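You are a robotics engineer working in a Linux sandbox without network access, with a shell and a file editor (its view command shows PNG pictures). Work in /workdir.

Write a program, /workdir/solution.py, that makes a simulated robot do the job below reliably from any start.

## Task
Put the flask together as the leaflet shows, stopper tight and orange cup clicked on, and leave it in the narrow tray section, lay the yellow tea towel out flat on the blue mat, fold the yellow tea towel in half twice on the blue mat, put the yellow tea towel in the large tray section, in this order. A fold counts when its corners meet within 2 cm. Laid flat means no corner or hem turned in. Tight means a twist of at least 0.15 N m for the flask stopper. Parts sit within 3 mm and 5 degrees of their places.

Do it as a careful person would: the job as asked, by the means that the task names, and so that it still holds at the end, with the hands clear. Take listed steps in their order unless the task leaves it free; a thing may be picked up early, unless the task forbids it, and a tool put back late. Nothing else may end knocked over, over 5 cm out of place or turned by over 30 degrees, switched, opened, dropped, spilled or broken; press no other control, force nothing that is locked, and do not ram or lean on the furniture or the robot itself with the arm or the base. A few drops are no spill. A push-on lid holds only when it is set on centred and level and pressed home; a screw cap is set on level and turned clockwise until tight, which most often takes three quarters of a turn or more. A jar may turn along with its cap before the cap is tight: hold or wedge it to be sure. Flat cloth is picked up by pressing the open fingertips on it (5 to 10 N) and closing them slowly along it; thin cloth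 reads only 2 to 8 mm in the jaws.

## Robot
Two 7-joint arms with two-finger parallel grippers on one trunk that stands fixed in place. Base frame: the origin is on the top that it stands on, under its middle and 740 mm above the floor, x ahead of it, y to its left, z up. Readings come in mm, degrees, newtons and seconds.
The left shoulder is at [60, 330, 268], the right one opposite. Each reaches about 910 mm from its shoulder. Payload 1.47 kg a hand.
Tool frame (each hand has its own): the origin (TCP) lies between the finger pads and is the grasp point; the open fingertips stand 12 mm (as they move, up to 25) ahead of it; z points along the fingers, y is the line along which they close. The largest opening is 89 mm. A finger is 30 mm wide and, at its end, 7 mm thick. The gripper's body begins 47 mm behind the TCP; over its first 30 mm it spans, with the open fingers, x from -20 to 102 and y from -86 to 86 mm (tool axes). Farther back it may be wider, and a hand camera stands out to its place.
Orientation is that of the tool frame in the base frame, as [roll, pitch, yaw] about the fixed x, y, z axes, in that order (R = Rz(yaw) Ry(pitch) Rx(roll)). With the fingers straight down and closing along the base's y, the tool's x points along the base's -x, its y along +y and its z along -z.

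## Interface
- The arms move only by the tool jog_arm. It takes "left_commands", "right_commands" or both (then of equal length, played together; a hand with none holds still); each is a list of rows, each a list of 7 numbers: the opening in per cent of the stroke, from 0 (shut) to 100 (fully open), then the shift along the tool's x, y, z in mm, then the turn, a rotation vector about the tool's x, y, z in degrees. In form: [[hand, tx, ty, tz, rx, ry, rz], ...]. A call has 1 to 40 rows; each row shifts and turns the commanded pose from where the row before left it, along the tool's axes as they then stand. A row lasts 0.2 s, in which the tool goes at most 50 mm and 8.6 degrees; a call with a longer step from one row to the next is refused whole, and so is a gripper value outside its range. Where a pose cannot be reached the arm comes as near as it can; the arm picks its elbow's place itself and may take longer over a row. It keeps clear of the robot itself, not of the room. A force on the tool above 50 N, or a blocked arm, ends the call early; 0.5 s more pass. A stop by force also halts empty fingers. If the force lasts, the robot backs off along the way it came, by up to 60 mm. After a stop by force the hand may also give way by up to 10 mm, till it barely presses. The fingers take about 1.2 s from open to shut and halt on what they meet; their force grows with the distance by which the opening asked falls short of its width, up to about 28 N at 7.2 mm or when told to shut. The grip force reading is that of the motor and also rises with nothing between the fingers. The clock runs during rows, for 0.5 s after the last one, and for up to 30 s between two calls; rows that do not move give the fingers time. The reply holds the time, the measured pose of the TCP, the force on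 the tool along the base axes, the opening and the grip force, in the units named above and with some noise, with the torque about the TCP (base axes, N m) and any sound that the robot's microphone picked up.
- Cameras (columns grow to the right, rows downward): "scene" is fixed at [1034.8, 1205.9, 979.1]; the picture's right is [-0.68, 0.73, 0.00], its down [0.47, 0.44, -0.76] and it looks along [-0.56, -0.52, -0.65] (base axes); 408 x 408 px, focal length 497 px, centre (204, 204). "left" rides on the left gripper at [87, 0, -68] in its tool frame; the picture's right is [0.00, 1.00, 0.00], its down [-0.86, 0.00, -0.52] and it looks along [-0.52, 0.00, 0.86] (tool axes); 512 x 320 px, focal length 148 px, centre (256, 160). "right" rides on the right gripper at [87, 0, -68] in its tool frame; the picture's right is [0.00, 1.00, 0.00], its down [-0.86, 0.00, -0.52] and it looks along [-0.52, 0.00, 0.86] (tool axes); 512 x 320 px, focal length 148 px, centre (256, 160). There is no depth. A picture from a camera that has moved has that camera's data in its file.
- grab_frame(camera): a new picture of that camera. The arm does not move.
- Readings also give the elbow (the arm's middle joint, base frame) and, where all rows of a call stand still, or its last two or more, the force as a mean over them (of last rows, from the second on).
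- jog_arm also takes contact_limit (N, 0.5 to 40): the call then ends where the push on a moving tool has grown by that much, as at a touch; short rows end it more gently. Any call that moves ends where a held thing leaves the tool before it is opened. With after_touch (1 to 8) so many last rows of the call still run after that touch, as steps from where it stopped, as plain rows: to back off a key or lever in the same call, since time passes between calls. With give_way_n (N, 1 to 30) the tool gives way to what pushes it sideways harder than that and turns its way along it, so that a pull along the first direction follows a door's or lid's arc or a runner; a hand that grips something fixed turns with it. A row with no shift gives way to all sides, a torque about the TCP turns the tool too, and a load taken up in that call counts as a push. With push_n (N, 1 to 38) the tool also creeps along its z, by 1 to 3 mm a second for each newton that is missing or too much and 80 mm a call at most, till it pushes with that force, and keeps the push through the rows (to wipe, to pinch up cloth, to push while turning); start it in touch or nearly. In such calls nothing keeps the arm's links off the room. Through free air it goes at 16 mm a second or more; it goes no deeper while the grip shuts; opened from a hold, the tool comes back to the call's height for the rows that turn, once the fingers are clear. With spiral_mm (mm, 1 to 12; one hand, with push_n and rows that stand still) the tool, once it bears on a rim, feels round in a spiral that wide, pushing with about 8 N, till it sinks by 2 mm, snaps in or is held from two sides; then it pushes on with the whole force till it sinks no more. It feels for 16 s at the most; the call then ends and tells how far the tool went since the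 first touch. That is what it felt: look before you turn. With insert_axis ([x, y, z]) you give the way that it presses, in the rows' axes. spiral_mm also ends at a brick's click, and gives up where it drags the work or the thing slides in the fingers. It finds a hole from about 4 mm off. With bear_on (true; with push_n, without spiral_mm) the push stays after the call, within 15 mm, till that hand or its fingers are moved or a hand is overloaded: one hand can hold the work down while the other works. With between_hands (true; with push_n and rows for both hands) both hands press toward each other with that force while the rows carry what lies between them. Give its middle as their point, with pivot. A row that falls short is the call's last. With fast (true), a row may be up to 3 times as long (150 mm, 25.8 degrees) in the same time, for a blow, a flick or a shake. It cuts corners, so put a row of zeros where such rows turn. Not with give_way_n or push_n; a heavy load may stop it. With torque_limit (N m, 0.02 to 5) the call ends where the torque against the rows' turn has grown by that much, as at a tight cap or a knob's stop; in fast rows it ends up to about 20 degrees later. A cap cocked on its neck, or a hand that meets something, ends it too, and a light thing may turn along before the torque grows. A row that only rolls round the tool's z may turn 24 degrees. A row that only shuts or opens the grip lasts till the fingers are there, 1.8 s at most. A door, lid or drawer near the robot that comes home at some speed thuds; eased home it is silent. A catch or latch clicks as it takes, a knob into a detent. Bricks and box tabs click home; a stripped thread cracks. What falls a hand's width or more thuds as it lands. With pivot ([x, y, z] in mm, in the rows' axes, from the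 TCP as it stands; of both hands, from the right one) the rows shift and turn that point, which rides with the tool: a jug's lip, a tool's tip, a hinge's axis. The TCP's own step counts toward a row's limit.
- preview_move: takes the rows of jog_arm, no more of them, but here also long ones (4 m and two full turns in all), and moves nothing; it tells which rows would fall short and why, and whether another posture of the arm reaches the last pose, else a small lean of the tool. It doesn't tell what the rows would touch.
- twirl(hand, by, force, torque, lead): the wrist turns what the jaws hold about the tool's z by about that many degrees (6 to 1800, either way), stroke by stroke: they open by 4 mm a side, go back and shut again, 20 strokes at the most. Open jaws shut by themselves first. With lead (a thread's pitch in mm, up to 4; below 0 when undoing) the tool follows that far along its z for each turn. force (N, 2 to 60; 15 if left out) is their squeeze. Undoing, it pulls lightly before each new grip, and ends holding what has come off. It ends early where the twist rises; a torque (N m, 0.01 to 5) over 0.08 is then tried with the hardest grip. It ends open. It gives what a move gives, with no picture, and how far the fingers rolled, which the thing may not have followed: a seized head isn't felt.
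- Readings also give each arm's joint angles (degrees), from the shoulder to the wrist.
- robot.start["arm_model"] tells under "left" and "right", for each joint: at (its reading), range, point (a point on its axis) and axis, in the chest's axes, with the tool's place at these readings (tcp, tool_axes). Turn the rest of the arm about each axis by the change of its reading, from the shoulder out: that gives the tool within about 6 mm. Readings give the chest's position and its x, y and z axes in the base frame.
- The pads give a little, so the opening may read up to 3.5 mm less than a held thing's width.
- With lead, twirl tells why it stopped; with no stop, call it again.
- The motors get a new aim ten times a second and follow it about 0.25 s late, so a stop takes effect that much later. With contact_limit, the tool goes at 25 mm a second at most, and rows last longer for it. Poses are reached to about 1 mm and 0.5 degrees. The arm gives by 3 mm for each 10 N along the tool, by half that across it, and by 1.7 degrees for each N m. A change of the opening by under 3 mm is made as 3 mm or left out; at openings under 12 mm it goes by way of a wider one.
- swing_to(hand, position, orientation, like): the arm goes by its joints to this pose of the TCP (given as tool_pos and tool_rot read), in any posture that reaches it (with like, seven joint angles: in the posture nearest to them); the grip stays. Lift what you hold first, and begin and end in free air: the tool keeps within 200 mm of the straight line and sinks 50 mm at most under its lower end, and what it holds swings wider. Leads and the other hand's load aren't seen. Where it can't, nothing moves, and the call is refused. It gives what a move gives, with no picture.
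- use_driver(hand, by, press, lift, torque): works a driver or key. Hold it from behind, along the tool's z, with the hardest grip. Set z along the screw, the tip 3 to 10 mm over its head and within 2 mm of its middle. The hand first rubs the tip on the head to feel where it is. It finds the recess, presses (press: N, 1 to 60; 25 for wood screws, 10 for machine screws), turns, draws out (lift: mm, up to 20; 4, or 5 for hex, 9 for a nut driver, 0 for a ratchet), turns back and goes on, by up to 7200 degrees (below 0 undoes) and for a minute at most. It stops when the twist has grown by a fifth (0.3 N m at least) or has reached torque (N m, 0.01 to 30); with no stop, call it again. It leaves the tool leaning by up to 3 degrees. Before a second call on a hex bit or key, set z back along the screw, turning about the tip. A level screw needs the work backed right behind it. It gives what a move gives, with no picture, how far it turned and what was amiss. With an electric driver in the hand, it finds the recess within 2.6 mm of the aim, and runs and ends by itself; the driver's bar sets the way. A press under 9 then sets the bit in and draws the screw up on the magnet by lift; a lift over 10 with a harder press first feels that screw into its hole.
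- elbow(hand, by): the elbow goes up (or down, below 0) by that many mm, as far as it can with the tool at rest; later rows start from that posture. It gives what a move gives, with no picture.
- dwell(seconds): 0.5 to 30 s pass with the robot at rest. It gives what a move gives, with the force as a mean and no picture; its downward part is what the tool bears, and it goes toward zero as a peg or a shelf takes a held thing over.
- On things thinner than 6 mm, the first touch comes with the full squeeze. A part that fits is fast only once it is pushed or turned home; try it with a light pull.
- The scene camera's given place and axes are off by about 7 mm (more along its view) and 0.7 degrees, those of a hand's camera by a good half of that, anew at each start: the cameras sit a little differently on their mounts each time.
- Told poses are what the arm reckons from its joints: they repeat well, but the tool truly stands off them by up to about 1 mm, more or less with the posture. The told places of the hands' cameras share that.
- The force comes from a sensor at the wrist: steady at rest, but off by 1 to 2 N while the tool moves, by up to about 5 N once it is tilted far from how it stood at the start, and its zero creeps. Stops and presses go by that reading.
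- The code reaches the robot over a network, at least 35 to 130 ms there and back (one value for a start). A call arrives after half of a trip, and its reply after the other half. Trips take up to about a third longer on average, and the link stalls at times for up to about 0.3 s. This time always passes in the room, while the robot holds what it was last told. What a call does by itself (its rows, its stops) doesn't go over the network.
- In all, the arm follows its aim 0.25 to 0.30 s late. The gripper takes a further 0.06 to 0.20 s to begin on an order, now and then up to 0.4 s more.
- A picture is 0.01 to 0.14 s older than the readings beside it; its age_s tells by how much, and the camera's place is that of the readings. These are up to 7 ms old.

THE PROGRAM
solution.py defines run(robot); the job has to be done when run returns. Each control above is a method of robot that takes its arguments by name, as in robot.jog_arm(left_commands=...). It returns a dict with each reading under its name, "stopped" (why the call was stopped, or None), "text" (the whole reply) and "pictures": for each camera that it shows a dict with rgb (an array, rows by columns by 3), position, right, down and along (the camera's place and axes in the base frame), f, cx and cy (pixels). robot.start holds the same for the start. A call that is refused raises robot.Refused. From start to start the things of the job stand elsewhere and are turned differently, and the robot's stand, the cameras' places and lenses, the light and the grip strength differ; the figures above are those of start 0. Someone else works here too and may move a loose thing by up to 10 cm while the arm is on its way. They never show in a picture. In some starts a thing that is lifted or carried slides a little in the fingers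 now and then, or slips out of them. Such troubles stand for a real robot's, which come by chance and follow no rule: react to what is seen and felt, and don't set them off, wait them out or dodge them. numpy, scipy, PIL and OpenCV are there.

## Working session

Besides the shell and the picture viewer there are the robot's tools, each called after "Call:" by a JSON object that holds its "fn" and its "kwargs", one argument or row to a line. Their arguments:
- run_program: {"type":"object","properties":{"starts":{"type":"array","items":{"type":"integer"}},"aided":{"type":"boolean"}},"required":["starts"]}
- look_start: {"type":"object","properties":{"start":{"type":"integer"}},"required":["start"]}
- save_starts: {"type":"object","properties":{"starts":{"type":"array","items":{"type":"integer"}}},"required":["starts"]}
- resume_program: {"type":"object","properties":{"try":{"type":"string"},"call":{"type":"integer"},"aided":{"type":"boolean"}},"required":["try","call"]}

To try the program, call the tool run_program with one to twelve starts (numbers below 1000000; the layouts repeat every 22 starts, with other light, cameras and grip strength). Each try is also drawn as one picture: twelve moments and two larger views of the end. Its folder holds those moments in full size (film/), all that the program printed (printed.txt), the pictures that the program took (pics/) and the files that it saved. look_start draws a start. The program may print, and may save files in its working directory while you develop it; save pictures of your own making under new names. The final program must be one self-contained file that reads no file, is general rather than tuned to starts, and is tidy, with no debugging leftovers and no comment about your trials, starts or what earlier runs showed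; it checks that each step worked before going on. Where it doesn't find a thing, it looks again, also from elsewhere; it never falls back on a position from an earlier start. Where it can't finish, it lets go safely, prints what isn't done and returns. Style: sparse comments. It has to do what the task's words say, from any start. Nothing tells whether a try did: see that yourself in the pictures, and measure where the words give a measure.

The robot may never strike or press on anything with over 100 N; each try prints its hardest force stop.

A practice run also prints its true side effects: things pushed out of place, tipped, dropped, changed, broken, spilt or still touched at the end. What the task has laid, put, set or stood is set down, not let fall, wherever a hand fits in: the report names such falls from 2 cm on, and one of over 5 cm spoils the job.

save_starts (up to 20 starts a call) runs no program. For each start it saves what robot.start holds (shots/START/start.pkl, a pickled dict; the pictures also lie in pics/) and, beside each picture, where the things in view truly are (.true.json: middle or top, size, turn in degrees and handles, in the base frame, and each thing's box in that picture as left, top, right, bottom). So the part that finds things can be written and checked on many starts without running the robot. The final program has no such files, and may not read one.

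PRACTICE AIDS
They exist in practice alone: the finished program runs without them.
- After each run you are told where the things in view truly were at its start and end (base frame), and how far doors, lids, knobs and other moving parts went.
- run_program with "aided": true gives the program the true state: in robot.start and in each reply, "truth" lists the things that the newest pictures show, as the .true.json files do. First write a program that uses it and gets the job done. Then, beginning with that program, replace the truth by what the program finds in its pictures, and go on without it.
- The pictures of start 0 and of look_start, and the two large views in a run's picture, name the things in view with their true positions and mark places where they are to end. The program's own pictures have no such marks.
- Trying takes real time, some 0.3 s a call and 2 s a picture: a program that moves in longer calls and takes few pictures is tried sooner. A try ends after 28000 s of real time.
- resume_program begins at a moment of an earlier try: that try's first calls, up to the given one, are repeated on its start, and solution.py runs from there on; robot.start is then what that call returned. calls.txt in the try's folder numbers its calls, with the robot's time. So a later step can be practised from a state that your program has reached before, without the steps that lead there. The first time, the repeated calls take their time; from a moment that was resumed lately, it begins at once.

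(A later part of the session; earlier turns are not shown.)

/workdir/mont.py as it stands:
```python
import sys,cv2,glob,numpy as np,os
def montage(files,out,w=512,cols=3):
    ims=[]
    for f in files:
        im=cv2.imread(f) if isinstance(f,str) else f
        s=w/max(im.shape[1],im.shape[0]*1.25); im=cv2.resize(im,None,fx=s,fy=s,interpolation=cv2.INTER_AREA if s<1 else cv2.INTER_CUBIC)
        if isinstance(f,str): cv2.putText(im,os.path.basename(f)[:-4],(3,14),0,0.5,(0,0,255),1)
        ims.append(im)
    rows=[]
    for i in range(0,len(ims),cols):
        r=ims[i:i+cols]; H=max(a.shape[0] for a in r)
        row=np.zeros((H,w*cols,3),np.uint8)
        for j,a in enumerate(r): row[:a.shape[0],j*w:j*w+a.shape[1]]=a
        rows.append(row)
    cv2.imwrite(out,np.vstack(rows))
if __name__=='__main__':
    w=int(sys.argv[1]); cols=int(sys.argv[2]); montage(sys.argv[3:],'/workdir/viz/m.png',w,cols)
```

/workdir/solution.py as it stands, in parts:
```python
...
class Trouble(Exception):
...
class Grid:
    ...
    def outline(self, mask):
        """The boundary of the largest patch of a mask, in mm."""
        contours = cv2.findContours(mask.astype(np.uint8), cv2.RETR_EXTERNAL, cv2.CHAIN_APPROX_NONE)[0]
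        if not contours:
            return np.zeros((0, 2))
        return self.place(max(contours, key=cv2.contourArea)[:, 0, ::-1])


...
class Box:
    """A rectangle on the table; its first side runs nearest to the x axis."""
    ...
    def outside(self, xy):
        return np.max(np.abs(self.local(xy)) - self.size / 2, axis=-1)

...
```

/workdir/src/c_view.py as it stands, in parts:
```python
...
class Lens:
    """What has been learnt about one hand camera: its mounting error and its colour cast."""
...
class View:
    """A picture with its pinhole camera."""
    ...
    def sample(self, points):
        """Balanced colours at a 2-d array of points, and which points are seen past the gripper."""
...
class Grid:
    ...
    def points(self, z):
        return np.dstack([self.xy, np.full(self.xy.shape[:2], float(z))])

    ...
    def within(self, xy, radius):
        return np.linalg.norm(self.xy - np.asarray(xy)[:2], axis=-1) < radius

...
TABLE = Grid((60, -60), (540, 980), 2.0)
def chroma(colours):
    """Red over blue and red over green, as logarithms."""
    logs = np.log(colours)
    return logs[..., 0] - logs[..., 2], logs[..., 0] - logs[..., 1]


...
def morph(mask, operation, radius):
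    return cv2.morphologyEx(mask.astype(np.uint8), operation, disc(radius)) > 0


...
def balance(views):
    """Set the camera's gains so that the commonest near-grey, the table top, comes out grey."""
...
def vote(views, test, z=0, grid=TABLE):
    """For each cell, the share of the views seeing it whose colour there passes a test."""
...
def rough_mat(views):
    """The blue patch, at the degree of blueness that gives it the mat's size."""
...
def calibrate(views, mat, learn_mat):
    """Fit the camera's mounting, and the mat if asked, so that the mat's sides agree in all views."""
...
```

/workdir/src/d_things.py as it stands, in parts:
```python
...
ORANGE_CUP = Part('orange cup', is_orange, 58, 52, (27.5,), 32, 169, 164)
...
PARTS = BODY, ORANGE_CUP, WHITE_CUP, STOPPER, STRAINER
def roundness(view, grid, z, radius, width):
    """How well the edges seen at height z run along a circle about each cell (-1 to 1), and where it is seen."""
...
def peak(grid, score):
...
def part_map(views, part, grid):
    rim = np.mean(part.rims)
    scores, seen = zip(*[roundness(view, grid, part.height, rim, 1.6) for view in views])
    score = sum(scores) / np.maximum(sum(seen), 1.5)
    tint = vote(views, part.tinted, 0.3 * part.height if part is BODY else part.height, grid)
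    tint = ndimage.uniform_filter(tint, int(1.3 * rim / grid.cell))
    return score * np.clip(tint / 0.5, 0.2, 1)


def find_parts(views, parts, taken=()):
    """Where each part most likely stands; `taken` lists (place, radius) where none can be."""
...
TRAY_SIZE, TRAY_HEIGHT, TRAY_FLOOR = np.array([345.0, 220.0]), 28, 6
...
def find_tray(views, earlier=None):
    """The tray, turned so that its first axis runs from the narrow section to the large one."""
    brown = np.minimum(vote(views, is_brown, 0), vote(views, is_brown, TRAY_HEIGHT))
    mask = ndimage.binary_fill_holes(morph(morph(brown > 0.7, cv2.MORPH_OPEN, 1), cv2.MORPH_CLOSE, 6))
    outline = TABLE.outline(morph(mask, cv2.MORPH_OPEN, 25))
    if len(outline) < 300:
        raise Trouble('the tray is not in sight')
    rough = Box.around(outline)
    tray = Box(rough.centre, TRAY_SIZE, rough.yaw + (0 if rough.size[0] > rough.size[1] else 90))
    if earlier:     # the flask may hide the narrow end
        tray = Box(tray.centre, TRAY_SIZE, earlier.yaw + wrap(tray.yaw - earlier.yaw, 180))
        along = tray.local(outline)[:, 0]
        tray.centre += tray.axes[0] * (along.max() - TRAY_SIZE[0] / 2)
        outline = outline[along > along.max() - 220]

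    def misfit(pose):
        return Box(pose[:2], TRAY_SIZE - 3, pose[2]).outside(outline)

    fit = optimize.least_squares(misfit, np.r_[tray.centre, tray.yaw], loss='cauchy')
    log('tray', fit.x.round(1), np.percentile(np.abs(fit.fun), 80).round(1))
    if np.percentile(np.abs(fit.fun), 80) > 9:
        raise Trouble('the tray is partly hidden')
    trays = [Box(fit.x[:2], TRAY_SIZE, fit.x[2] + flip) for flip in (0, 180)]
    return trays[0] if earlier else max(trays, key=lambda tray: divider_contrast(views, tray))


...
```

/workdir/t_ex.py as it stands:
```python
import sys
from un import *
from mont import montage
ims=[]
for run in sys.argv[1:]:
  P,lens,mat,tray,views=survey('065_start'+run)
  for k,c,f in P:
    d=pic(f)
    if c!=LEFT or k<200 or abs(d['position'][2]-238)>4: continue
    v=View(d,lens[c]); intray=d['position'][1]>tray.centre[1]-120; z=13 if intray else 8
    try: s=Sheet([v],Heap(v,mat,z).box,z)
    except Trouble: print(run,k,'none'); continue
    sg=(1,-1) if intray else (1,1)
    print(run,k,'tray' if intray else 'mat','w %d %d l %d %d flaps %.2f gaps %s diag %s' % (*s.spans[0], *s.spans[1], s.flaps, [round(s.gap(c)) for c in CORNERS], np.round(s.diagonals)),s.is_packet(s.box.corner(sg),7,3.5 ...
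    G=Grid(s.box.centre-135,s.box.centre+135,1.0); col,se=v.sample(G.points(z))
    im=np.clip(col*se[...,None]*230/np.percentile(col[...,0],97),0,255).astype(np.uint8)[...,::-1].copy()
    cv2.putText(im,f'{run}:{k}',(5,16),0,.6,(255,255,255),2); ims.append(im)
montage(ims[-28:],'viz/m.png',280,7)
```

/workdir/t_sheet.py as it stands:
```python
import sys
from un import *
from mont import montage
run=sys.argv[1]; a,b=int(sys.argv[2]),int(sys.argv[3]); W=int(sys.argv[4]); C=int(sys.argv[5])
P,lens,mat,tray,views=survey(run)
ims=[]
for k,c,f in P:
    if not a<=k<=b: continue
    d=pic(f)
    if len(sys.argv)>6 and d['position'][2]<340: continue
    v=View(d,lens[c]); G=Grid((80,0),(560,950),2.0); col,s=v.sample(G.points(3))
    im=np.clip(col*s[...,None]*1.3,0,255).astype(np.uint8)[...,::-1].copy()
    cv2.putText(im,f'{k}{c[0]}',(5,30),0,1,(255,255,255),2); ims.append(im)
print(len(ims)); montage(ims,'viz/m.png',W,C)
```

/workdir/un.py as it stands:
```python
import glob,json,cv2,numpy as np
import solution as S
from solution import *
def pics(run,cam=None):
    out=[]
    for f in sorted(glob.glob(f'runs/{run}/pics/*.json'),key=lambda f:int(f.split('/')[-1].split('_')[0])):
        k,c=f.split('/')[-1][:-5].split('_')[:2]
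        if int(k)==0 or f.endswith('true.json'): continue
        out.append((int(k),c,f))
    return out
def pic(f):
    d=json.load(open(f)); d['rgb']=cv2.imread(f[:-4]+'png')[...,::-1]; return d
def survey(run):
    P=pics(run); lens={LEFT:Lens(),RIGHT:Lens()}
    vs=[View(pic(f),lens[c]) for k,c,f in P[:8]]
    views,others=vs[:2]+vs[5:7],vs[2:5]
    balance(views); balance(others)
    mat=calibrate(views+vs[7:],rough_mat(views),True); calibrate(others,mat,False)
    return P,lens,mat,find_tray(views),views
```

Call:
{"fn": "run_program", "kwargs": {
  "starts": [129,130,131,132,133,134,135,136,137,138,139,140]
}}

```text
start 129: the program ran to its end; ended at 862 s after 456 calls; force stops 1, the hardest at 50 N; side effects: none; picture: runs/066_start129/film.png
truly, at the start (base frame, mm): narrow tray section top [158.0, 763.0, 6.0], turned 92.0 degrees; flask body middle [145.0, 584.0, 68.0], turned -56.0 degrees; tea strainer middle [328.0, 618.0, 21.0], turned 49.0 degrees; white cup middle [462.0, 594.0, 20.0], turned -23.0 degrees; flask stopper middle [364.0, 556.0, 16.0], turned 92.0 degrees; orange cup middle [261.0, 597.0, 26.0], turned 0.0 degrees; yellow tea towel middle [277.0, 322.0, 17.0], its own corners [[305.0, 285.0, 2.0], [222.0, 251.0, 2.0], [173.0, 357.0, 2.0], [409.0, 437.0, 2.0]], 32% lying open; blue mat top [267.0, 277.0, 1.0], turned 90.0 degrees; large tray section top [326.0, 767.0, 6.0], turned 92.0 degrees; flask leaflet middle [-47.0, 622.0, 133.0], turned 91.0 degrees; green shorts middle [281.0, -122.0, 30.0], its own corners (two of the hem, then the upper outer ends) [[232.0, -80.0, 1.0], [252.0, -188.0, 1.0], [270.0, -208.0, 35.0], [178.0, -118.0, 2.0]], the middle of its top edge [308.0, -204.0, 49.0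], 23% lying open; picnic tray middle [284.0, 766.0, 14.0], turned 92.0 degrees
truly, at the end (base frame, mm): narrow tray section top [157.0, 763.0, 6.0], turned 92.0 degrees; flask body middle [156.0, 808.0, 74.0], turned -47.0 degrees; orange cup middle [156.0, 808.0, 144.0], turned 52.0 degrees; yellow tea towel middle [331.0, 770.0, 9.0], its own corners [[443.0, 707.0, 9.0], [440.0, 708.0, 11.0], [444.0, 719.0, 7.0], [445.0, 714.0, 9.0]], 27% lying open; blue mat top [267.0, 277.0, 1.0], turned 90.0 degrees; large tray section top [326.0, 767.0, 6.0], turned 92.0 degrees; picnic tray middle [284.0, 766.0, 14.0], turned 92.0 degrees; green shorts middle [281.0, -122.0, 30.0], its own corners (two of the hem, then the upper outer ends) [[232.0, -80.0, 1.0], [252.0, -188.0, 1.0], [270.0, -208.0, 35.0], [178.0, -118.0, 2.0]], the middle of its top edge [308.0, -204.0, 49.0], 23% lying open; long divider middle [172.0, 1111.0, 27.0], turned 180.0 degrees; short divider middle [172.0, 1143.0, 27.0], turned 180.0 degrees; short divider middle [172.0, 1175.0, 27.0], turned 180.0 degrees; flask leaflet middle [-47.0, 622.0, 133.0], turned 91.0 degrees

start 130: the program ran to its end; ended at 57 s after 39 calls; force stops 0; side effects: none; picture: runs/066_start130/film.png
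truly, at the start (base frame, mm): narrow tray section top [145.0, 821.0, 6.0], turned 91.0 degrees; flask body middle [145.0, 660.0, 68.0], turned 76.0 degrees; tea strainer middle [459.0, 668.0, 21.0], turned -154.0 degrees; white cup middle [307.0, 634.0, 20.0], turned 93.0 degrees; flask stopper middle [381.0, 658.0, 16.0], turned 87.0 degrees; orange cup middle [236.0, 643.0, 26.0], turned 85.0 degrees; yellow tea towel middle [281.0, 424.0, 18.0], its own corners [[301.0, 397.0, 2.0], [241.0, 341.0, 2.0], [296.0, 432.0, 42.0], [291.0, 580.0, 2.0]], 29% lying open; blue mat top [267.0, 327.0, 1.0], turned 90.0 degrees; large tray section top [314.0, 826.0, 6.0], turned 91.0 degrees; flask leaflet middle [-72.0, 688.0, 133.0], turned 87.0 degrees; green shorts middle [281.0, -72.0, 30.0], its own corners (two of the hem, then the upper outer ends) [[232.0, -30.0, 1.0], [252.0, -138.0, 1.0], [270.0, -158.0, 35.0], [178.0, -68.0, 2.0]], the middle of its top edge [308.0, -154.0, 49.0], 23% lying open; picnic tray middle [272.0, 825.0, 14.0], turned 91.0 degrees
truly, at the end (base frame, mm): narrow tray section top [145.0, 821.0, 6.0], turned 91.0 degrees; flask body middle [145.0, 660.0, 68.0], turned 76.0 degrees; tea strainer middle [459.0, 668.0, 21.0], turned -154.0 degrees; white cup middle [307.0, 634.0, 20.0], turned 93.0 degrees; flask stopper middle [381.0, 658.0, 16.0], turned 87.0 degrees; orange cup middle [236.0, 643.0, 26.0], turned 85.0 degrees; yellow tea towel middle [281.0, 424.0, 18.0], its own corners [[301.0, 397.0, 2.0], [241.0, 341.0, 2.0], [296.0, 432.0, 42.0], [291.0, 580.0, 2.0]], 29% lying open; blue mat top [267.0, 327.0, 1.0], turned 90.0 degrees; large tray section top [314.0, 826.0, 6.0], turned 91.0 degrees
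Not finished: the flask is not together and in the tray, and the towel is not laid out, folded and stowed (the tray is partly hidden).

start 131: the program ran to its end; ended at 2137 s after 1105 calls; force stops 0; side effects: none; picture: runs/066_start131/film.png
truly, at the start (base frame, mm): narrow tray section top [153.0, 820.0, 6.0], turned 92.0 degrees; flask body middle [124.0, 654.0, 68.0], turned -93.0 degrees; tea strainer middle [464.0, 656.0, 21.0], turned 147.0 degrees; white cup middle [302.0, 663.0, 20.0], turned -167.0 degrees; flask stopper middle [384.0, 611.0, 16.0], turned 38.0 degrees; orange cup middle [214.0, 650.0, 26.0], turned -109.0 degrees; yellow tea towel middle [288.0, 377.0, 17.0], its own corners [[332.0, 346.0, 2.0], [266.0, 285.0, 2.0], [205.0, 333.0, 10.0], [284.0, 527.0, 2.0]], 30% lying open; blue mat top [267.0, 327.0, 1.0], turned 90.0 degrees; large tray section top [321.0, 826.0, 6.0], turned 92.0 degrees; flask leaflet middle [-45.0, 664.0, 133.0], turned 87.0 degrees; green shorts middle [281.0, -72.0, 30.0], its own corners (two of the hem, then the upper outer ends) [[232.0, -30.0, 1.0], [252.0, -138.0, 1.0], [270.0, -158.0, 35.0], [178.0, -68.0, 2.0]], the middle of its top edge [308.0, -154.0, 49.0], 23% lying open; picnic tray middle [280.0, 825.0, 14.0], turned 92.0 degrees
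truly, at the end (base frame, mm): narrow tray section top [153.0, 821.0, 6.0], turned 92.0 degrees; flask body middle [155.0, 865.0, 74.0], turned -104.0 degrees; orange cup middle [155.0, 865.0, 144.0], turned -59.0 degrees; yellow tea towel middle [320.0, 826.0, 12.0], its own corners [[430.0, 763.0, 11.0], [428.0, 764.0, 13.0], [425.0, 762.0, 7.0], [413.0, 759.0, 8.0]], 25% lying open; blue mat top [267.0, 327.0, 1.0], turned 90.0 degrees; large tray section top [321.0, 826.0, 6.0], turned 92.0 degrees; picnic tray middle [279.0, 825.0, 14.0], turned 92.0 degrees; green shorts middle [281.0, -72.0, 30.0], its own corners (two of the hem, then the upper outer ends) [[232.0, -30.0, 1.0], [252.0, -138.0, 1.0], [270.0, -158.0, 35.0], [178.0, -68.0, 2.0]], the middle of its top edge [308.0, -154.0, 49.0], 24% lying open; long divider middle [172.0, 1161.0, 27.0], turned 180.0 degrees; short divider middle [172.0, 1193.0, 27.0], turned -180.0 degrees; folded beige shorts middle [286.0, -433.0, 24.0], turned 91.0 degrees; short divider middle [172.0, 1225.0, 27.0], turned -180.0 degrees; folded blue shorts middle [294.0, -430.0, 8.0], turned 89.0 degrees; flask leaflet middle [-45.0, 664.0, 133.0], turned 87.0 degrees

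start 132: the program ran to its end; ended at 1221 s after 605 calls; force stops 0; side effects: none; picture: runs/066_start132/film.png
truly, at the start (base frame, mm): narrow tray section top [136.0, 811.0, 6.0], turned 91.0 degrees; flask body middle [148.0, 599.0, 69.0], turned 172.0 degrees; tea strainer middle [475.0, 618.0, 21.0], turned 49.0 degrees; white cup middle [315.0, 630.0, 20.0], turned 86.0 degrees; flask stopper middle [421.0, 658.0, 16.0], turned 103.0 degrees; orange cup middle [236.0, 651.0, 26.0], turned 92.0 degrees; yellow tea towel middle [268.0, 377.0, 19.0], its own corners [[317.0, 342.0, 2.0], [230.0, 299.0, 2.0], [272.0, 347.0, 39.0], [307.0, 548.0, 2.0]], 26% lying open; blue mat top [267.0, 327.0, 1.0], turned 90.0 degrees; large tray section top [305.0, 814.0, 6.0], turned 91.0 degrees; flask leaflet middle [-54.0, 677.0, 133.0], turned 88.0 degrees; green shorts middle [281.0, -72.0, 30.0], its own corners (two of the hem, then the upper outer ends) [[232.0, -30.0, 1.0], [252.0, -138.0, 1.0], [270.0, -158.0, 35.0], [178.0, -68.0, 2.0]], the middle of its top edge [308.0, -154.0, 49.0], 23% lying open; picnic tray middle [263.0, 813.0, 14.0], turned 91.0 degrees
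truly, at the end (base frame, mm): narrow tray section top [136.0, 811.0, 6.0], turned 91.0 degrees; flask body middle [137.0, 855.0, 74.0], turned 164.0 degrees; orange cup middle [137.0, 855.0, 144.0], turned 161.0 degrees; yellow tea towel middle [312.0, 816.0, 9.0], its own corners [[424.0, 763.0, 7.0], [423.0, 761.0, 8.0], [429.0, 758.0, 11.0], [424.0, 757.0, 13.0]], 26% lying open; blue mat top [267.0, 327.0, 1.0], turned 90.0 degrees; large tray section top [305.0, 814.0, 6.0], turned 91.0 degrees; picnic tray middle [263.0, 813.0, 14.0], turned 91.0 degrees; green shorts middle [281.0, -72.0, 30.0], its own corners (two of the hem, then the upper outer ends) [[232.0, -30.0, 1.0], [252.0, -138.0, 1.0], [270.0, -158.0, 35.0], [178.0, -68.0, 2.0]], the middle of its top edge [308.0, -154.0, 49.0], 23% lying open; long divider middle [172.0, 1161.0, 27.0], turned 180.0 degrees; short divider middle [172.0, 1193.0, 27.0], turned 180.0 degrees; folded beige shorts middle [286.0, -433.0, 24.0], turned 91.0 degrees; flask leaflet middle [-54.0, 677.0, 133.0], turned 88.0 degrees; short divider middle [172.0, 1225.0, 27.0], turned 180.0 degrees; folded blue shorts middle [294.0, -430.0, 8.0], turned 89.0 degrees; divider stand middle [172.0, 1225.0, 10.0], turned 90.0 degrees

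start 133: the program ran to its end; ended at 962 s after 500 calls; force stops 1, the hardest at 50 N; side effects: none; picture: runs/066_start133/film.png
truly, at the start (base frame, mm): narrow tray section top [153.0, 777.0, 6.0], turned 89.0 degrees; flask body middle [123.0, 606.0, 68.0], turned -93.0 degrees; tea strainer middle [488.0, 498.0, 21.0], turned 26.0 degrees; white cup middle [411.0, 600.0, 20.0], turned 16.0 degrees; flask stopper middle [303.0, 589.0, 16.0], turned 112.0 degrees; orange cup middle [205.0, 606.0, 26.0], turned 107.0 degrees; yellow tea towel middle [307.0, 326.0, 22.0], its own corners [[324.0, 290.0, 2.0], [247.0, 247.0, 6.0], [317.0, 298.0, 38.0], [418.0, 430.0, 2.0]], 24% lying open; blue mat top [267.0, 277.0, 1.0], turned 90.0 degrees; large tray section top [322.0, 773.0, 6.0], turned 89.0 degrees; flask leaflet middle [-40.0, 652.0, 133.0], turned 89.0 degrees; picnic tray middle [280.0, 774.0, 14.0], turned 89.0 degrees; green shorts middle [281.0, -122.0, 30.0], its own corners (two of the hem, then the upper outer ends) [[232.0, -80.0, 1.0], [252.0, -188.0, 1.0], [270.0, -208.0, 35.0], [178.0, -118.0, 2.0]], the middle of its top edge [308.0, -204.0, 49.0], 23% lying open; long divider middle [172.0, 1111.0, 27.0], turned 180.0 degrees
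truly, at the end (base frame, mm): narrow tray section top [153.0, 777.0, 6.0], turned 89.0 degrees; flask body middle [158.0, 824.0, 74.0], turned -94.0 degrees; orange cup middle [158.0, 824.0, 144.0], turned 56.0 degrees; yellow tea towel middle [322.0, 775.0, 11.0], its own corners [[425.0, 711.0, 7.0], [419.0, 706.0, 7.0], [425.0, 708.0, 12.0], [421.0, 704.0, 13.0]], 25% lying open; blue mat top [267.0, 277.0, 1.0], turned 90.0 degrees; large tray section top [322.0, 773.0, 6.0], turned 89.0 degrees; picnic tray middle [280.0, 774.0, 14.0], turned 89.0 degrees; green shorts middle [281.0, -122.0, 30.0], its own corners (two of the hem, then the upper outer ends) [[232.0, -80.0, 1.0], [252.0, -188.0, 1.0], [270.0, -208.0, 35.0], [178.0, -118.0, 2.0]], the middle of its top edge [308.0, -204.0, 49.0], 23% lying open; long divider middle [172.0, 1111.0, 27.0], turned 180.0 degrees; short divider middle [172.0, 1143.0, 27.0], turned 180.0 degrees; flask leaflet middle [-40.0, 652.0, 133.0], turned 89.0 degrees; short divider middle [172.0, 1175.0, 27.0], turned 180.0 degrees

start 134: the program ran to its end; ended at 793 s after 400 calls; force stops 0; side effects: none; picture: runs/066_start134/film.png
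truly, at the start (base frame, mm): narrow tray section top [130.0, 823.0, 6.0], turned 86.0 degrees; flask body middle [106.0, 649.0, 68.0], turned -89.0 degrees; tea strainer middle [500.0, 694.0, 21.0], turned 52.0 degrees; white cup middle [308.0, 642.0, 20.0], turned 81.0 degrees; flask stopper middle [429.0, 644.0, 16.0], turned 40.0 degrees; orange cup middle [199.0, 641.0, 26.0], turned -113.0 degrees; yellow tea towel middle [230.0, 400.0, 20.0], its own corners [[256.0, 375.0, 2.0], [186.0, 320.0, 2.0], [237.0, 408.0, 27.0], [278.0, 554.0, 2.0]], 26% lying open; blue mat top [267.0, 327.0, 1.0], turned 90.0 degrees; large tray section top [299.0, 812.0, 6.0], turned 86.0 degrees; flask leaflet middle [-73.0, 646.0, 133.0], turned 91.0 degrees; green shorts middle [281.0, -72.0, 30.0], its own corners (two of the hem, then the upper outer ends) [[232.0, -30.0, 1.0], [252.0, -138.0, 1.0], [270.0, -158.0, 35.0], [178.0, -68.0, 2.0]], the middle of its top edge [308.0, -154.0, 49.0], 23% lying open; picnic tray middle [257.0, 815.0, 14.0], turned 86.0 degrees
truly, at the end (base frame, mm): narrow tray section top [130.0, 823.0, 6.0], turned 86.0 degrees; flask body middle [133.0, 869.0, 74.0], turned -86.0 degrees; orange cup middle [133.0, 869.0, 144.0], turned -101.0 degrees; yellow tea towel middle [305.0, 815.0, 10.0], its own corners [[411.0, 744.0, 12.0], [402.0, 736.0, 17.0], [409.0, 750.0, 7.0], [408.0, 748.0, 8.0]], 27% lying open; blue mat top [267.0, 327.0, 1.0], turned 90.0 degrees; large tray section top [299.0, 812.0, 6.0], turned 86.0 degrees; picnic tray middle [257.0, 815.0, 14.0], turned 86.0 degrees; green shorts middle [281.0, -72.0, 30.0], its own corners (two of the hem, then the upper outer ends) [[232.0, -30.0, 1.0], [252.0, -138.0, 1.0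], [270.0, -158.0, 35.0], [178.0, -68.0, 2.0]], the middle of its top edge [308.0, -154.0, 49.0], 23% lying open; long divider middle [172.0, 1161.0, 27.0], turned 180.0 degrees; short divider middle [172.0, 1193.0, 27.0], turned 180.0 degrees; folded beige shorts middle [286.0, -433.0, 24.0], turned 91.0 degrees; short divider middle [172.0, 1225.0, 27.0], turned 180.0 degrees; folded blue shorts middle [294.0, -430.0, 8.0], turned 89.0 degrees

start 135: the program ran to its end; ended at 2104 s after 1053 calls; force stops 0; side effects: none; picture: runs/066_start135/film.png
truly, at the start (base frame, mm): narrow tray section top [162.0, 831.0, 6.0], turned 86.0 degrees; flask body middle [105.0, 636.0, 68.0], turned 94.0 degrees; tea strainer middle [302.0, 665.0, 21.0], turned -43.0 degrees; white cup middle [396.0, 630.0, 20.0], turned 4.0 degrees; flask stopper middle [496.0, 543.0, 16.0], turned -124.0 degrees; orange cup middle [238.0, 635.0, 26.0], turned 84.0 degrees; yellow tea towel middle [232.0, 372.0, 22.0], its own corners [[264.0, 341.0, 2.0], [176.0, 303.0, 2.0], [242.0, 359.0, 56.0], [319.0, 497.0, 3.0]], 24% lying open; large tray section top [330.0, 819.0, 6.0], turned 86.0 degrees; flask leaflet middle [-76.0, 680.0, 133.0], turned 87.0 degrees; green shorts middle [281.0, -72.0, 30.0], its own corners (two of the hem, then the upper outer ends) [[232.0, -30.0, 1.0], [252.0, -138.0, 1.0], [270.0, -158.0, 35.0], [178.0, -68.0, 2.0]], the middle of its top edge [308.0, -154.0, 49.0], 23% lying open; picnic tray middle [288.0, 822.0, 14.0], turned 86.0 degrees
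truly, at the end (base frame, mm): narrow tray section top [162.0, 831.0, 6.0], turned 86.0 degrees; flask body middle [165.0, 879.0, 74.0], turned 95.0 degrees; orange cup middle [165.0, 879.0, 144.0], turned 85.0 degrees; yellow tea towel middle [364.0, 335.0, 3.0], its own corners [[504.0, 549.0, 14.0], [224.0, 553.0, 2.0], [221.0, 117.0, 5.0], [499.0, 123.0, 6.0]], 96% lying open; blue mat top [267.0, 327.0, 1.0], turned 90.0 degrees; large tray section top [330.0, 819.0, 6.0], turned 86.0 degrees
Not finished: the towel is not folded and in the tray (the towel could not be laid out flat).

start 136: the program ran to its end; ended at 967 s after 535 calls; force stops 0; side effects: none; picture: runs/066_start136/film.png
truly, at the start (base frame, mm): narrow tray section top [147.0, 817.0, 6.0], turned 95.0 degrees; flask body middle [84.0, 646.0, 68.0], turned -161.0 degrees; tea strainer middle [474.0, 630.0, 21.0], turned -133.0 degrees; white cup middle [248.0, 626.0, 20.0], turned 17.0 degrees; flask stopper middle [356.0, 645.0, 16.0], turned -67.0 degrees; orange cup middle [169.0, 645.0, 26.0], turned 98.0 degrees; yellow tea towel middle [300.0, 405.0, 18.0], its own corners [[337.0, 373.0, 2.0], [264.0, 321.0, 2.0], [177.0, 522.0, 2.0], [395.0, 544.0, 2.0]], 32% lying open; blue mat top [267.0, 327.0, 1.0], turned 90.0 degrees; large tray section top [316.0, 831.0, 6.0], turned 95.0 degrees; flask leaflet middle [-75.0, 638.0, 133.0], turned 89.0 degrees; green shorts middle [281.0, -72.0, 30.0], its own corners (two of the hem, then the upper outer ends) [[232.0, -30.0, 1.0], [252.0, -138.0, 1.0], [270.0, -158.0, 35.0], [178.0, -68.0, 2.0]], the middle of its top edge [308.0, -154.0, 49.0], 23% lying open; picnic tray middle [274.0, 827.0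, 14.0], turned 95.0 degrees
truly, at the end (base frame, mm): narrow tray section top [147.0, 817.0, 6.0], turned 95.0 degrees; flask body middle [146.0, 864.0, 74.0], turned -165.0 degrees; orange cup middle [146.0, 864.0, 144.0], turned 137.0 degrees; yellow tea towel middle [331.0, 833.0, 10.0], its own corners [[442.0, 783.0, 13.0], [440.0, 783.0, 21.0], [444.0, 783.0, 7.0], [428.0, 796.0, 9.0]], 26% lying open; blue mat top [267.0, 327.0, 1.0], turned 90.0 degrees; large tray section top [316.0, 831.0, 6.0], turned 95.0 degrees; picnic tray middle [274.0, 827.0, 14.0], turned 95.0 degrees; green shorts middle [281.0, -72.0, 30.0], its own corners (two of the hem, then the upper outer ends) [[232.0, -30.0, 1.0], [252.0, -138.0, 1.0], [270.0, -158.0, 35.0], [178.0, -68.0, 2.0]], the middle of its top edge [308.0, -154.0, 49.0], 23% lying open; long divider middle [172.0, 1161.0, 27.0], turned 180.0 degrees; short divider middle [172.0, 1193.0, 27.0], turned 180.0 degrees; short divider middle [172.0, 1225.0, 27.0], turned 180.0 degrees; folded beige shorts middle [286.0, -433.0, 24.0], turned 91.0 degrees; divider stand middle [172.0, 1225.0, 10.0], turned 90.0 degrees; folded blue shorts middle [294.0, -430.0, 8.0], turned 89.0 degrees

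start 137: the program ran to its end; ended at 934 s after 466 calls; force stops 0; side effects: none; picture: runs/066_start137/film.png
truly, at the start (base frame, mm): narrow tray section top [174.0, 829.0, 6.0], turned 87.0 degrees; flask body middle [145.0, 653.0, 68.0], turned -177.0 degrees; tea strainer middle [419.0, 666.0, 21.0], turned 12.0 degrees; white cup middle [317.0, 652.0, 20.0], turned -90.0 degrees; flask stopper middle [433.0, 603.0, 16.0], turned -45.0 degrees; orange cup middle [245.0, 653.0, 26.0], turned 89.0 degrees; yellow tea towel middle [285.0, 378.0, 21.0], its own corners [[318.0, 351.0, 2.0], [250.0, 287.0, 3.0], [298.0, 381.0, 40.0], [339.0, 512.0, 2.0]], 25% lying open; blue mat top [267.0, 327.0, 1.0], turned 90.0 degrees; large tray section top [342.0, 819.0, 6.0], turned 87.0 degrees; flask leaflet middle [-44.0, 669.0, 133.0], turned 85.0 degrees; green shorts middle [281.0, -72.0, 30.0], its own corners (two of the hem, then the upper outer ends) [[232.0, -30.0, 1.0], [252.0, -138.0, 1.0], [270.0, -158.0, 35.0], [178.0, -68.0, 2.0]], the middle of its top edge [308.0, -154.0, 49.0], 23% lying open; picnic tray middle [300.0, 822.0, 14.0], turned 87.0 degrees
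truly, at the end (base frame, mm): narrow tray section top [174.0, 829.0, 6.0], turned 87.0 degrees; flask body middle [174.0, 877.0, 74.0], turned 105.0 degrees; orange cup middle [174.0, 877.0, 144.0], turned 49.0 degrees; yellow tea towel middle [339.0, 822.0, 10.0], its own corners [[442.0, 756.0, 18.0], [446.0, 755.0, 10.0], [448.0, 757.0, 8.0], [448.0, 759.0, 7.0]], 26% lying open; blue mat top [267.0, 327.0, 1.0], turned 90.0 degrees; large tray section top [342.0, 819.0, 6.0], turned 87.0 degrees; picnic tray middle [300.0, 822.0, 14.0], turned 87.0 degrees; green shorts middle [281.0, -72.0, 30.0], its own corners (two of the hem, then the upper outer ends) [[232.0, -30.0, 1.0], [252.0, -138.0, 1.0], [270.0, -158.0, 35.0], [178.0, -68.0, 2.0]], the middle of its top edge [308.0, -154.0, 49.0], 23% lying open; long divider middle [172.0, 1161.0, 27.0], turned 180.0 degrees; folded beige shorts middle [286.0, -433.0, 24.0], turned 91.0 degrees; folded blue shorts middle [294.0, -430.0, 8.0], turned 89.0 degrees; short divider middle [172.0, 1225.0, 27.0], turned 180.0 degrees

start 138: the program ran to its end; ended at 313 s after 157 calls; force stops 0; side effects: none; picture: runs/066_start138/film.png
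truly, at the start (base frame, mm): narrow tray section top [160.0, 812.0, 6.0], turned 91.0 degrees; flask body middle [115.0, 656.0, 68.0], turned 179.0 degrees; tea strainer middle [459.0, 673.0, 21.0], turned 80.0 degrees; white cup middle [430.0, 599.0, 21.0], turned 141.0 degrees; flask stopper middle [217.0, 635.0, 16.0], turned 55.0 degrees; orange cup middle [324.0, 648.0, 26.0], turned -12.0 degrees; yellow tea towel middle [315.0, 409.0, 23.0], its own corners [[369.0, 372.0, 2.0], [273.0, 313.0, 2.0], [314.0, 390.0, 55.0], [394.0, 537.0, 2.0]], 22% lying open; blue mat top [267.0, 327.0, 1.0], turned 90.0 degrees; large tray section top [329.0, 814.0, 6.0], turned 91.0 degrees; flask leaflet middle [-45.0, 714.0, 133.0], turned 90.0 degrees; green shorts middle [281.0, -72.0, 30.0], its own corners (two of the hem, then the upper outer ends) [[232.0, -30.0, 1.0], [252.0, -138.0, 1.0], [270.0, -158.0, 35.0], [178.0, -68.0, 2.0]], the middle of its top edge [308.0, -154.0, 49.0], 23% lying open; picnic tray middle [287.0, 813.0, 14.0], turned 91.0 degrees
truly, at the end (base frame, mm): narrow tray section top [160.0, 812.0, 6.0], turned 91.0 degrees; flask body middle [435.0, 202.0, 69.0], turned 85.0 degrees; white cup middle [435.0, 202.0, 138.0], turned 61.0 degrees; orange cup middle [324.0, 648.0, 26.0], turned -12.0 degrees; yellow tea towel middle [315.0, 409.0, 23.0], its own corners [[369.0, 372.0, 2.0], [273.0, 313.0, 2.0], [314.0, 390.0, 55.0], [394.0, 537.0, 2.0]], 22% lying open; blue mat top [267.0, 327.0, 1.0], turned 90.0 degrees; large tray section top [329.0, 814.0, 6.0], turned 91.0 degrees; green shorts middle [281.0, -72.0, 30.0], its own corners (two of the hem, then the upper outer ends) [[232.0, -30.0, 1.0], [252.0, -138.0, 1.0],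 [270.0, -158.0, 35.0], [178.0, -68.0, 2.0]], the middle of its top edge [308.0, -154.0, 49.0], 23% lying open
Not finished: the flask is not together and in the tray, and the towel is not laid out, folded and stowed (the orange cup was not found).

start 139: the program ran to its end; ended at 763 s after 396 calls; force stops 1, the hardest at 50 N; side effects: none; picture: runs/066_start139/film.png
truly, at the start (base frame, mm): narrow tray section top [174.0, 774.0, 6.0], turned 92.0 degrees; flask body middle [129.0, 602.0, 68.0], turned 78.0 degrees; tea strainer middle [499.0, 586.0, 21.0], turned 38.0 degrees; white cup middle [288.0, 591.0, 20.0], turned 71.0 degrees; flask stopper middle [398.0, 590.0, 16.0], turned -27.0 degrees; orange cup middle [211.0, 595.0, 26.0], turned 96.0 degrees; yellow tea towel middle [287.0, 313.0, 20.0], its own corners [[329.0, 278.0, 2.0], [247.0, 232.0, 2.0], [202.0, 308.0, 2.0], [369.0, 470.0, 2.0]], 30% lying open; blue mat top [267.0, 277.0, 1.0], turned 90.0 degrees; large tray section top [343.0, 780.0, 6.0], turned 92.0 degrees; flask leaflet middle [-47.0, 659.0, 133.0], turned 88.0 degrees; picnic tray middle [301.0, 778.0, 14.0], turned 92.0 degrees; green shorts middle [281.0, -122.0, 30.0], its own corners (two of the hem, then the upper outer ends) [[232.0, -80.0, 1.0], [252.0, -188.0, 1.0], [270.0, -208.0, 35.0], [178.0, -118.0, 2.0]], the middle of its top edge [308.0, -204.0, 49.0], 23% lying open
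truly, at the end (base frame, mm): narrow tray section top [174.0, 774.0, 6.0], turned 92.0 degrees; flask body middle [172.0, 820.0, 74.0], turned 75.0 degrees; orange cup middle [172.0, 820.0, 144.0], turned 54.0 degrees; yellow tea towel middle [344.0, 781.0, 10.0], its own corners [[450.0, 711.0, 9.0], [449.0, 714.0, 11.0], [453.0, 718.0, 7.0], [437.0, 711.0, 8.0]], 25% lying open; blue mat top [267.0, 277.0, 1.0], turned 90.0 degrees; large tray section top [343.0, 780.0, 6.0], turned 92.0 degrees; picnic tray middle [301.0, 778.0, 14.0], turned 92.0 degrees; green shorts middle [281.0, -122.0, 30.0], its own corners (two of the hem, then the upper outer ends) [[232.0, -80.0, 1.0], [252.0, -188.0, 1.0], [270.0, -208.0, 35.0], [178.0, -118.0, 2.0]], the middle of its top edge [308.0, -204.0, 49.0], 23% lying open; long divider middle [172.0, 1111.0, 27.0], turned 180.0 degrees; short divider middle [172.0, 1143.0, 27.0], turned 180.0 degrees; short divider middle [172.0, 1175.0, 27.0], turned 180.0 degrees

start 140: the program ran to its end; ended at 1165 s after 617 calls; force stops 0; side effects: none; picture: runs/066_start140/film.png
truly, at the start (base frame, mm): narrow tray section top [152.0, 825.0, 6.0], turned 90.0 degrees; flask body middle [127.0, 639.0, 68.0], turned 82.0 degrees; tea strainer middle [454.0, 678.0, 21.0], turned 151.0 degrees; white cup middle [390.0, 654.0, 20.0], turned 39.0 degrees; flask stopper middle [469.0, 610.0, 16.0], turned 168.0 degrees; orange cup middle [269.0, 653.0, 26.0], turned -162.0 degrees; yellow tea towel middle [286.0, 377.0, 21.0], its own corners [[320.0, 323.0, 2.0], [236.0, 297.0, 5.0], [300.0, 359.0, 50.0], [376.0, 514.0, 3.0]], 27% lying open; blue mat top [267.0, 327.0, 1.0], turned 90.0 degrees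; large tray section top [321.0, 825.0, 6.0], turned 90.0 degrees; flask leaflet middle [-73.0, 654.0, 133.0], turned 91.0 degrees; green shorts middle [281.0, -72.0, 30.0], its own corners (two of the hem, then the upper outer ends) [[232.0, -30.0, 1.0], [252.0, -138.0, 1.0], [270.0, -158.0, 35.0], [178.0, -68.0, 2.0]], the middle of its top edge [308.0, -154.0, 49.0], 23% lying open; picnic tray middle [279.0, 825.0, 14.0], turned 90.0 degrees
truly, at the end (base frame, mm): narrow tray section top [152.0, 825.0, 6.0], turned 90.0 degrees; flask body middle [154.0, 868.0, 74.0], turned 87.0 degrees; orange cup middle [154.0, 868.0, 144.0], turned -100.0 degrees; yellow tea towel middle [327.0, 826.0, 12.0], its own corners [[433.0, 765.0, 7.0], [433.0, 770.0, 9.0], [433.0, 773.0, 11.0], [429.0, 774.0, 21.0]], 25% lying open; blue mat top [267.0, 327.0, 1.0], turned 90.0 degrees; large tray section top [321.0, 825.0, 6.0], turned 90.0 degrees; picnic tray middle [279.0, 825.0, 14.0], turned 90.0 degrees; green shorts middle [281.0, -72.0, 30.0], its own corners (two of the hem, then the upper outer ends) [[232.0, -30.0, 1.0], [252.0, -138.0, 1.0], [270.0, -158.0, 35.0], [178.0, -68.0, 2.0]], the middle of its top edge [308.0, -154.0, 49.0], 23% lying open; long divider middle [172.0, 1161.0, 27.0], turned 180.0 degrees; short divider middle [172.0, 1193.0, 27.0], turned 180.0 degrees; folded beige shorts middle [286.0, -433.0, 24.0], turned 91.0 degrees; short divider middle [172.0, 1225.0, 27.0], turned 180.0 degrees; folded blue shorts middle [294.0, -430.0, 8.0], turned 89.0 degrees
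```

```bash
cd /workdir; cat > t_f2.py <<'E'
from un import *
from mont import montage
ims=[]
def rect(v,z=0):
    c,s=v.sample(TABLE.points(z)); return np.clip(c*s[...,None]*1.2,0,255).astype(np.uint8)[...,::-1].copy()
g=lambda a:np.dstack([(np.clip(a,0,1)*255).astype(np.uint8)]*3)
P=pics('066_start130'); lens={LEFT:Lens(),RIGHT:Lens()}
vs=[View(pic(f),lens[c]) for k,c,f in P[:8]]; views=vs[:2]+vs[5:7]
balance(views); mat=calibrate(views+vs[7:],rough_mat(views),True); print(lens[LEFT].gain,mat.centre,mat.size)
brown = np.minimum(vote(views, is_brown, 0), vote(views, is_brown, TRAY_HEIGHT))
mask = ndimage.binary_fill_holes(morph(morph(brown > 0.7, cv2.MORPH_OPEN, 1), cv2.MORPH_CLOSE, 6))
ims+=[rect(views[0]),rect(views[1]),rect(views[3]),g(brown),g(morph(mask, cv2.MORPH_OPEN, 25)*1.)]
for v in views:
    c,s=v.sample(TABLE.points(6)); w,r=chroma(cv2.blur(c,(3,3)))
    print([(round(float(w[TABLE.within(p,15)].mean()),2),round(float(r[TABLE.within(p,15)].mean()),2)) for p in ((314,826),(400,760),(400,900),(145,820),(300,965),(500,750),(270,690))])
P,lens,mat,tray,views=survey('066_start138'); print(lens[LEFT].gain,{p.name:xy.round() for p,xy in find_parts(views,PARTS).items()})
pm=part_map(views,ORANGE_CUP,TABLE); print(peak(TABLE,pm),pm[TABLE.within((324,648),5)].max())
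for v in views:
    c,s=v.sample(TABLE.points(52)); w,r=chroma(cv2.blur(c,(3,3))); m=TABLE.within((324,648),15); print(c[m].mean(0).round(),w[m].mean().round(2),r[m].mean().round(2),roundness(v,TABLE,52,27.5,1.6)[0][TABLE.within((324,648),4)].max().round(2))
ims+=[rect(views[1],52),rect(views[3],52),g(pm),g(vote(views,is_orange,52))]
montage(ims,'viz/m.png',600,3)
E
python3 t_f2.py
```

```text
[1.07968212 0.9818337  0.94333545] [266.7588317  328.87677986] [408.74700739 517.29140258]
[(0.49, 0.25), (0.57, 0.28), (0.52, 0.27), (0.5, 0.27), (0.42, 0.23), (-0.16, -0.06), (0.0, 0.01)]
[(0.36, 0.21), (0.49, 0.26), (0.44, 0.24), (0.4, 0.24), (0.36, 0.19), (-0.1, -0.04), (-0.0, 0.01)]
[(0.52, 0.26), (0.62, 0.3), (0.55, 0.28), (0.2, 0.12), (0.6, 0.28), (-0.14, -0.06), (0.01, 0.02)]
[(0.43, 0.24), (0.54, 0.27), (0.49, 0.26), (0.37, 0.22), (0.57, 0.28), (-0.04, -0.01), (0.02, 0.02)]
[0.97368575 1.00836815 1.01850242] {'flask body': array([113., 658.]), 'white cup': array([430., 600.]), 'stopper': array([216., 636.]), 'strainer': array([459., 673.])}
(array([182.32285292, 735.45410684]), 0.25328131426968103) 0.1672866612306334
[253. 232. 184.] 0.32 0.09 0.78
[253. 249. 219.] 0.14 0.02 0.84
[253. 231. 192.] 0.28 0.09 0.86
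[253. 254. 224.] 0.12 -0.0 0.87
```

View /workdir/viz/m.png

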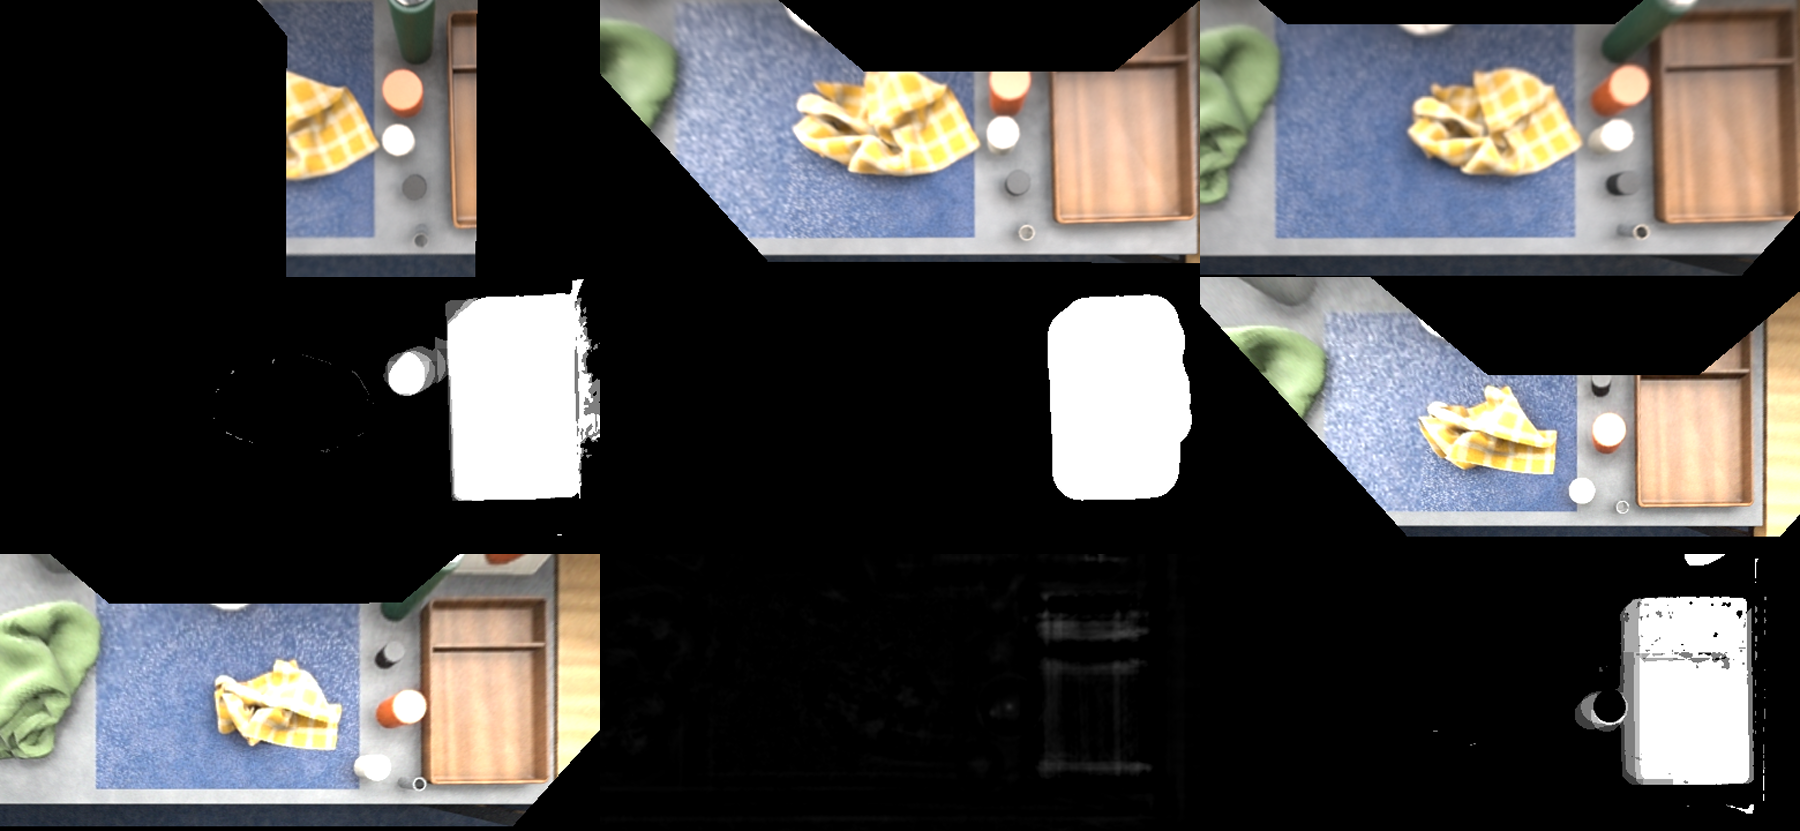

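```bash
cd /workdir; cp solution.py oldsol.py; python3 - <<'E'
def sub(f,a,b):
    s=open(f).read(); assert s.count(a)==1,(f,a); open(f,'w').write(s.replace(a,b))
sub('src/d_things.py',"    return score * np.clip(tint / 0.5, 0.2, 1)\n","    return score * np.clip(tint / 0.5, 0.2 if part.tinted is is_grey else 0.5, 1)      # glare can wash a colour out\n")
s=open('src/d_things.py').read()
a=s.index("    def misfit(pose):\n        return Box(pose[:2], TRAY_SIZE - 3"); b=s.index("    return trays[0] if earlier")
s=s[:a]+'''    def fitted(points, centre):
        fit = optimize.least_squares(lambda pose: Box(pose[:2], TRAY_SIZE - 3, pose[2]).outside(points),
                                     np.r_[centre, tray.yaw], loss='cauchy')
        return np.percentile(np.abs(fit.fun), 80), fit.x

    misfit, pose = fitted(outline, tray.centre)
    if misfit > 6:      # wood behind the tray can run together with its far side
        away = tray.axes[1] * np.sign(tray.axes[1] @ (tray.centre - views[0].told_origin[:2]))
        depth = (outline - tray.centre) @ away
        near_part = outline[depth < depth.min() + 170]
        misfit, pose = min((misfit, pose), fitted(near_part, tray.centre + away * (depth.min() + TRAY_SIZE[1] / 2)),
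                           key=lambda fit: fit[0])
    log('tray', pose.round(1), misfit)
    if misfit > 9:
        raise Trouble('the tray is partly hidden')
    trays = [Box(pose[:2], TRAY_SIZE, pose[2] + flip) for flip in (0, 180)]
'''+s[b:]
open('src/d_things.py','w').write(s)
E
python3 fin.py; cat > t_cmp.py <<'E'
import sys
from un import *
import oldsol as O
for d in sorted(glob.glob(f'runs/{sys.argv[1]}_start*')):
    run=d[5:]; P=pics(run); lens={LEFT:Lens(),RIGHT:Lens()}
    vs=[View(pic(f),lens[c]) for k,c,f in P[:8]]; views=vs[:2]+vs[5:7]
    balance(views); calibrate(views+vs[7:],rough_mat(views),True)
    out=[]
    for M in (O,S):
        try: t=M.find_tray(views); t=np.r_[t.centre,t.yaw].round().tolist()
        except Exception as e: t=str(e)
        out.append((t,{p.name:xy.round().tolist() for p,xy in M.find_parts(views,M.PARTS[:2]).items()}))
    print(run,'same' if out[0]==out[1] else out)
E
(python3 t_cmp.py 065 > viz/c65.txt & python3 t_cmp.py 066; wait; cat viz/c65.txt) | tr '\n' ';'; python3 t_ex.py 2>/dev/null; python3 t_sheet.py 066_start135 200 1300 280 7 hi
```

```text
1635 lines
066_start129 same;066_start130 [('the tray is partly hidden', {'flask body': [144.0, 658.0], 'orange cup': [235.0, 644.0]}), ([272.0, 829.0, 2.0], {'flask body': [144.0, 658.0], 'orange cup': [235.0, 644.0]})];066_start131 same;066_start132 same;066_start133 same;066_start134 same;066_start135 same;066_start136 same;066_start137 same;066_start138 [([288.0, 814.0, 1.0], {'flask body': [113.0, 658.0]}), ([288.0, 814.0, 1.0], {'flask body': [113.0, 658.0], 'orange cup': [323.0, 648.0]})];066_start139 same;066_start140 same;065_start117 same;065_start118 same;065_start119 same;065_start120 same;065_start121 same;065_start122 same;065_start123 same;065_start124 same;065_start125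 same;065_start126 same;065_start127 same;065_start128 same;41
```

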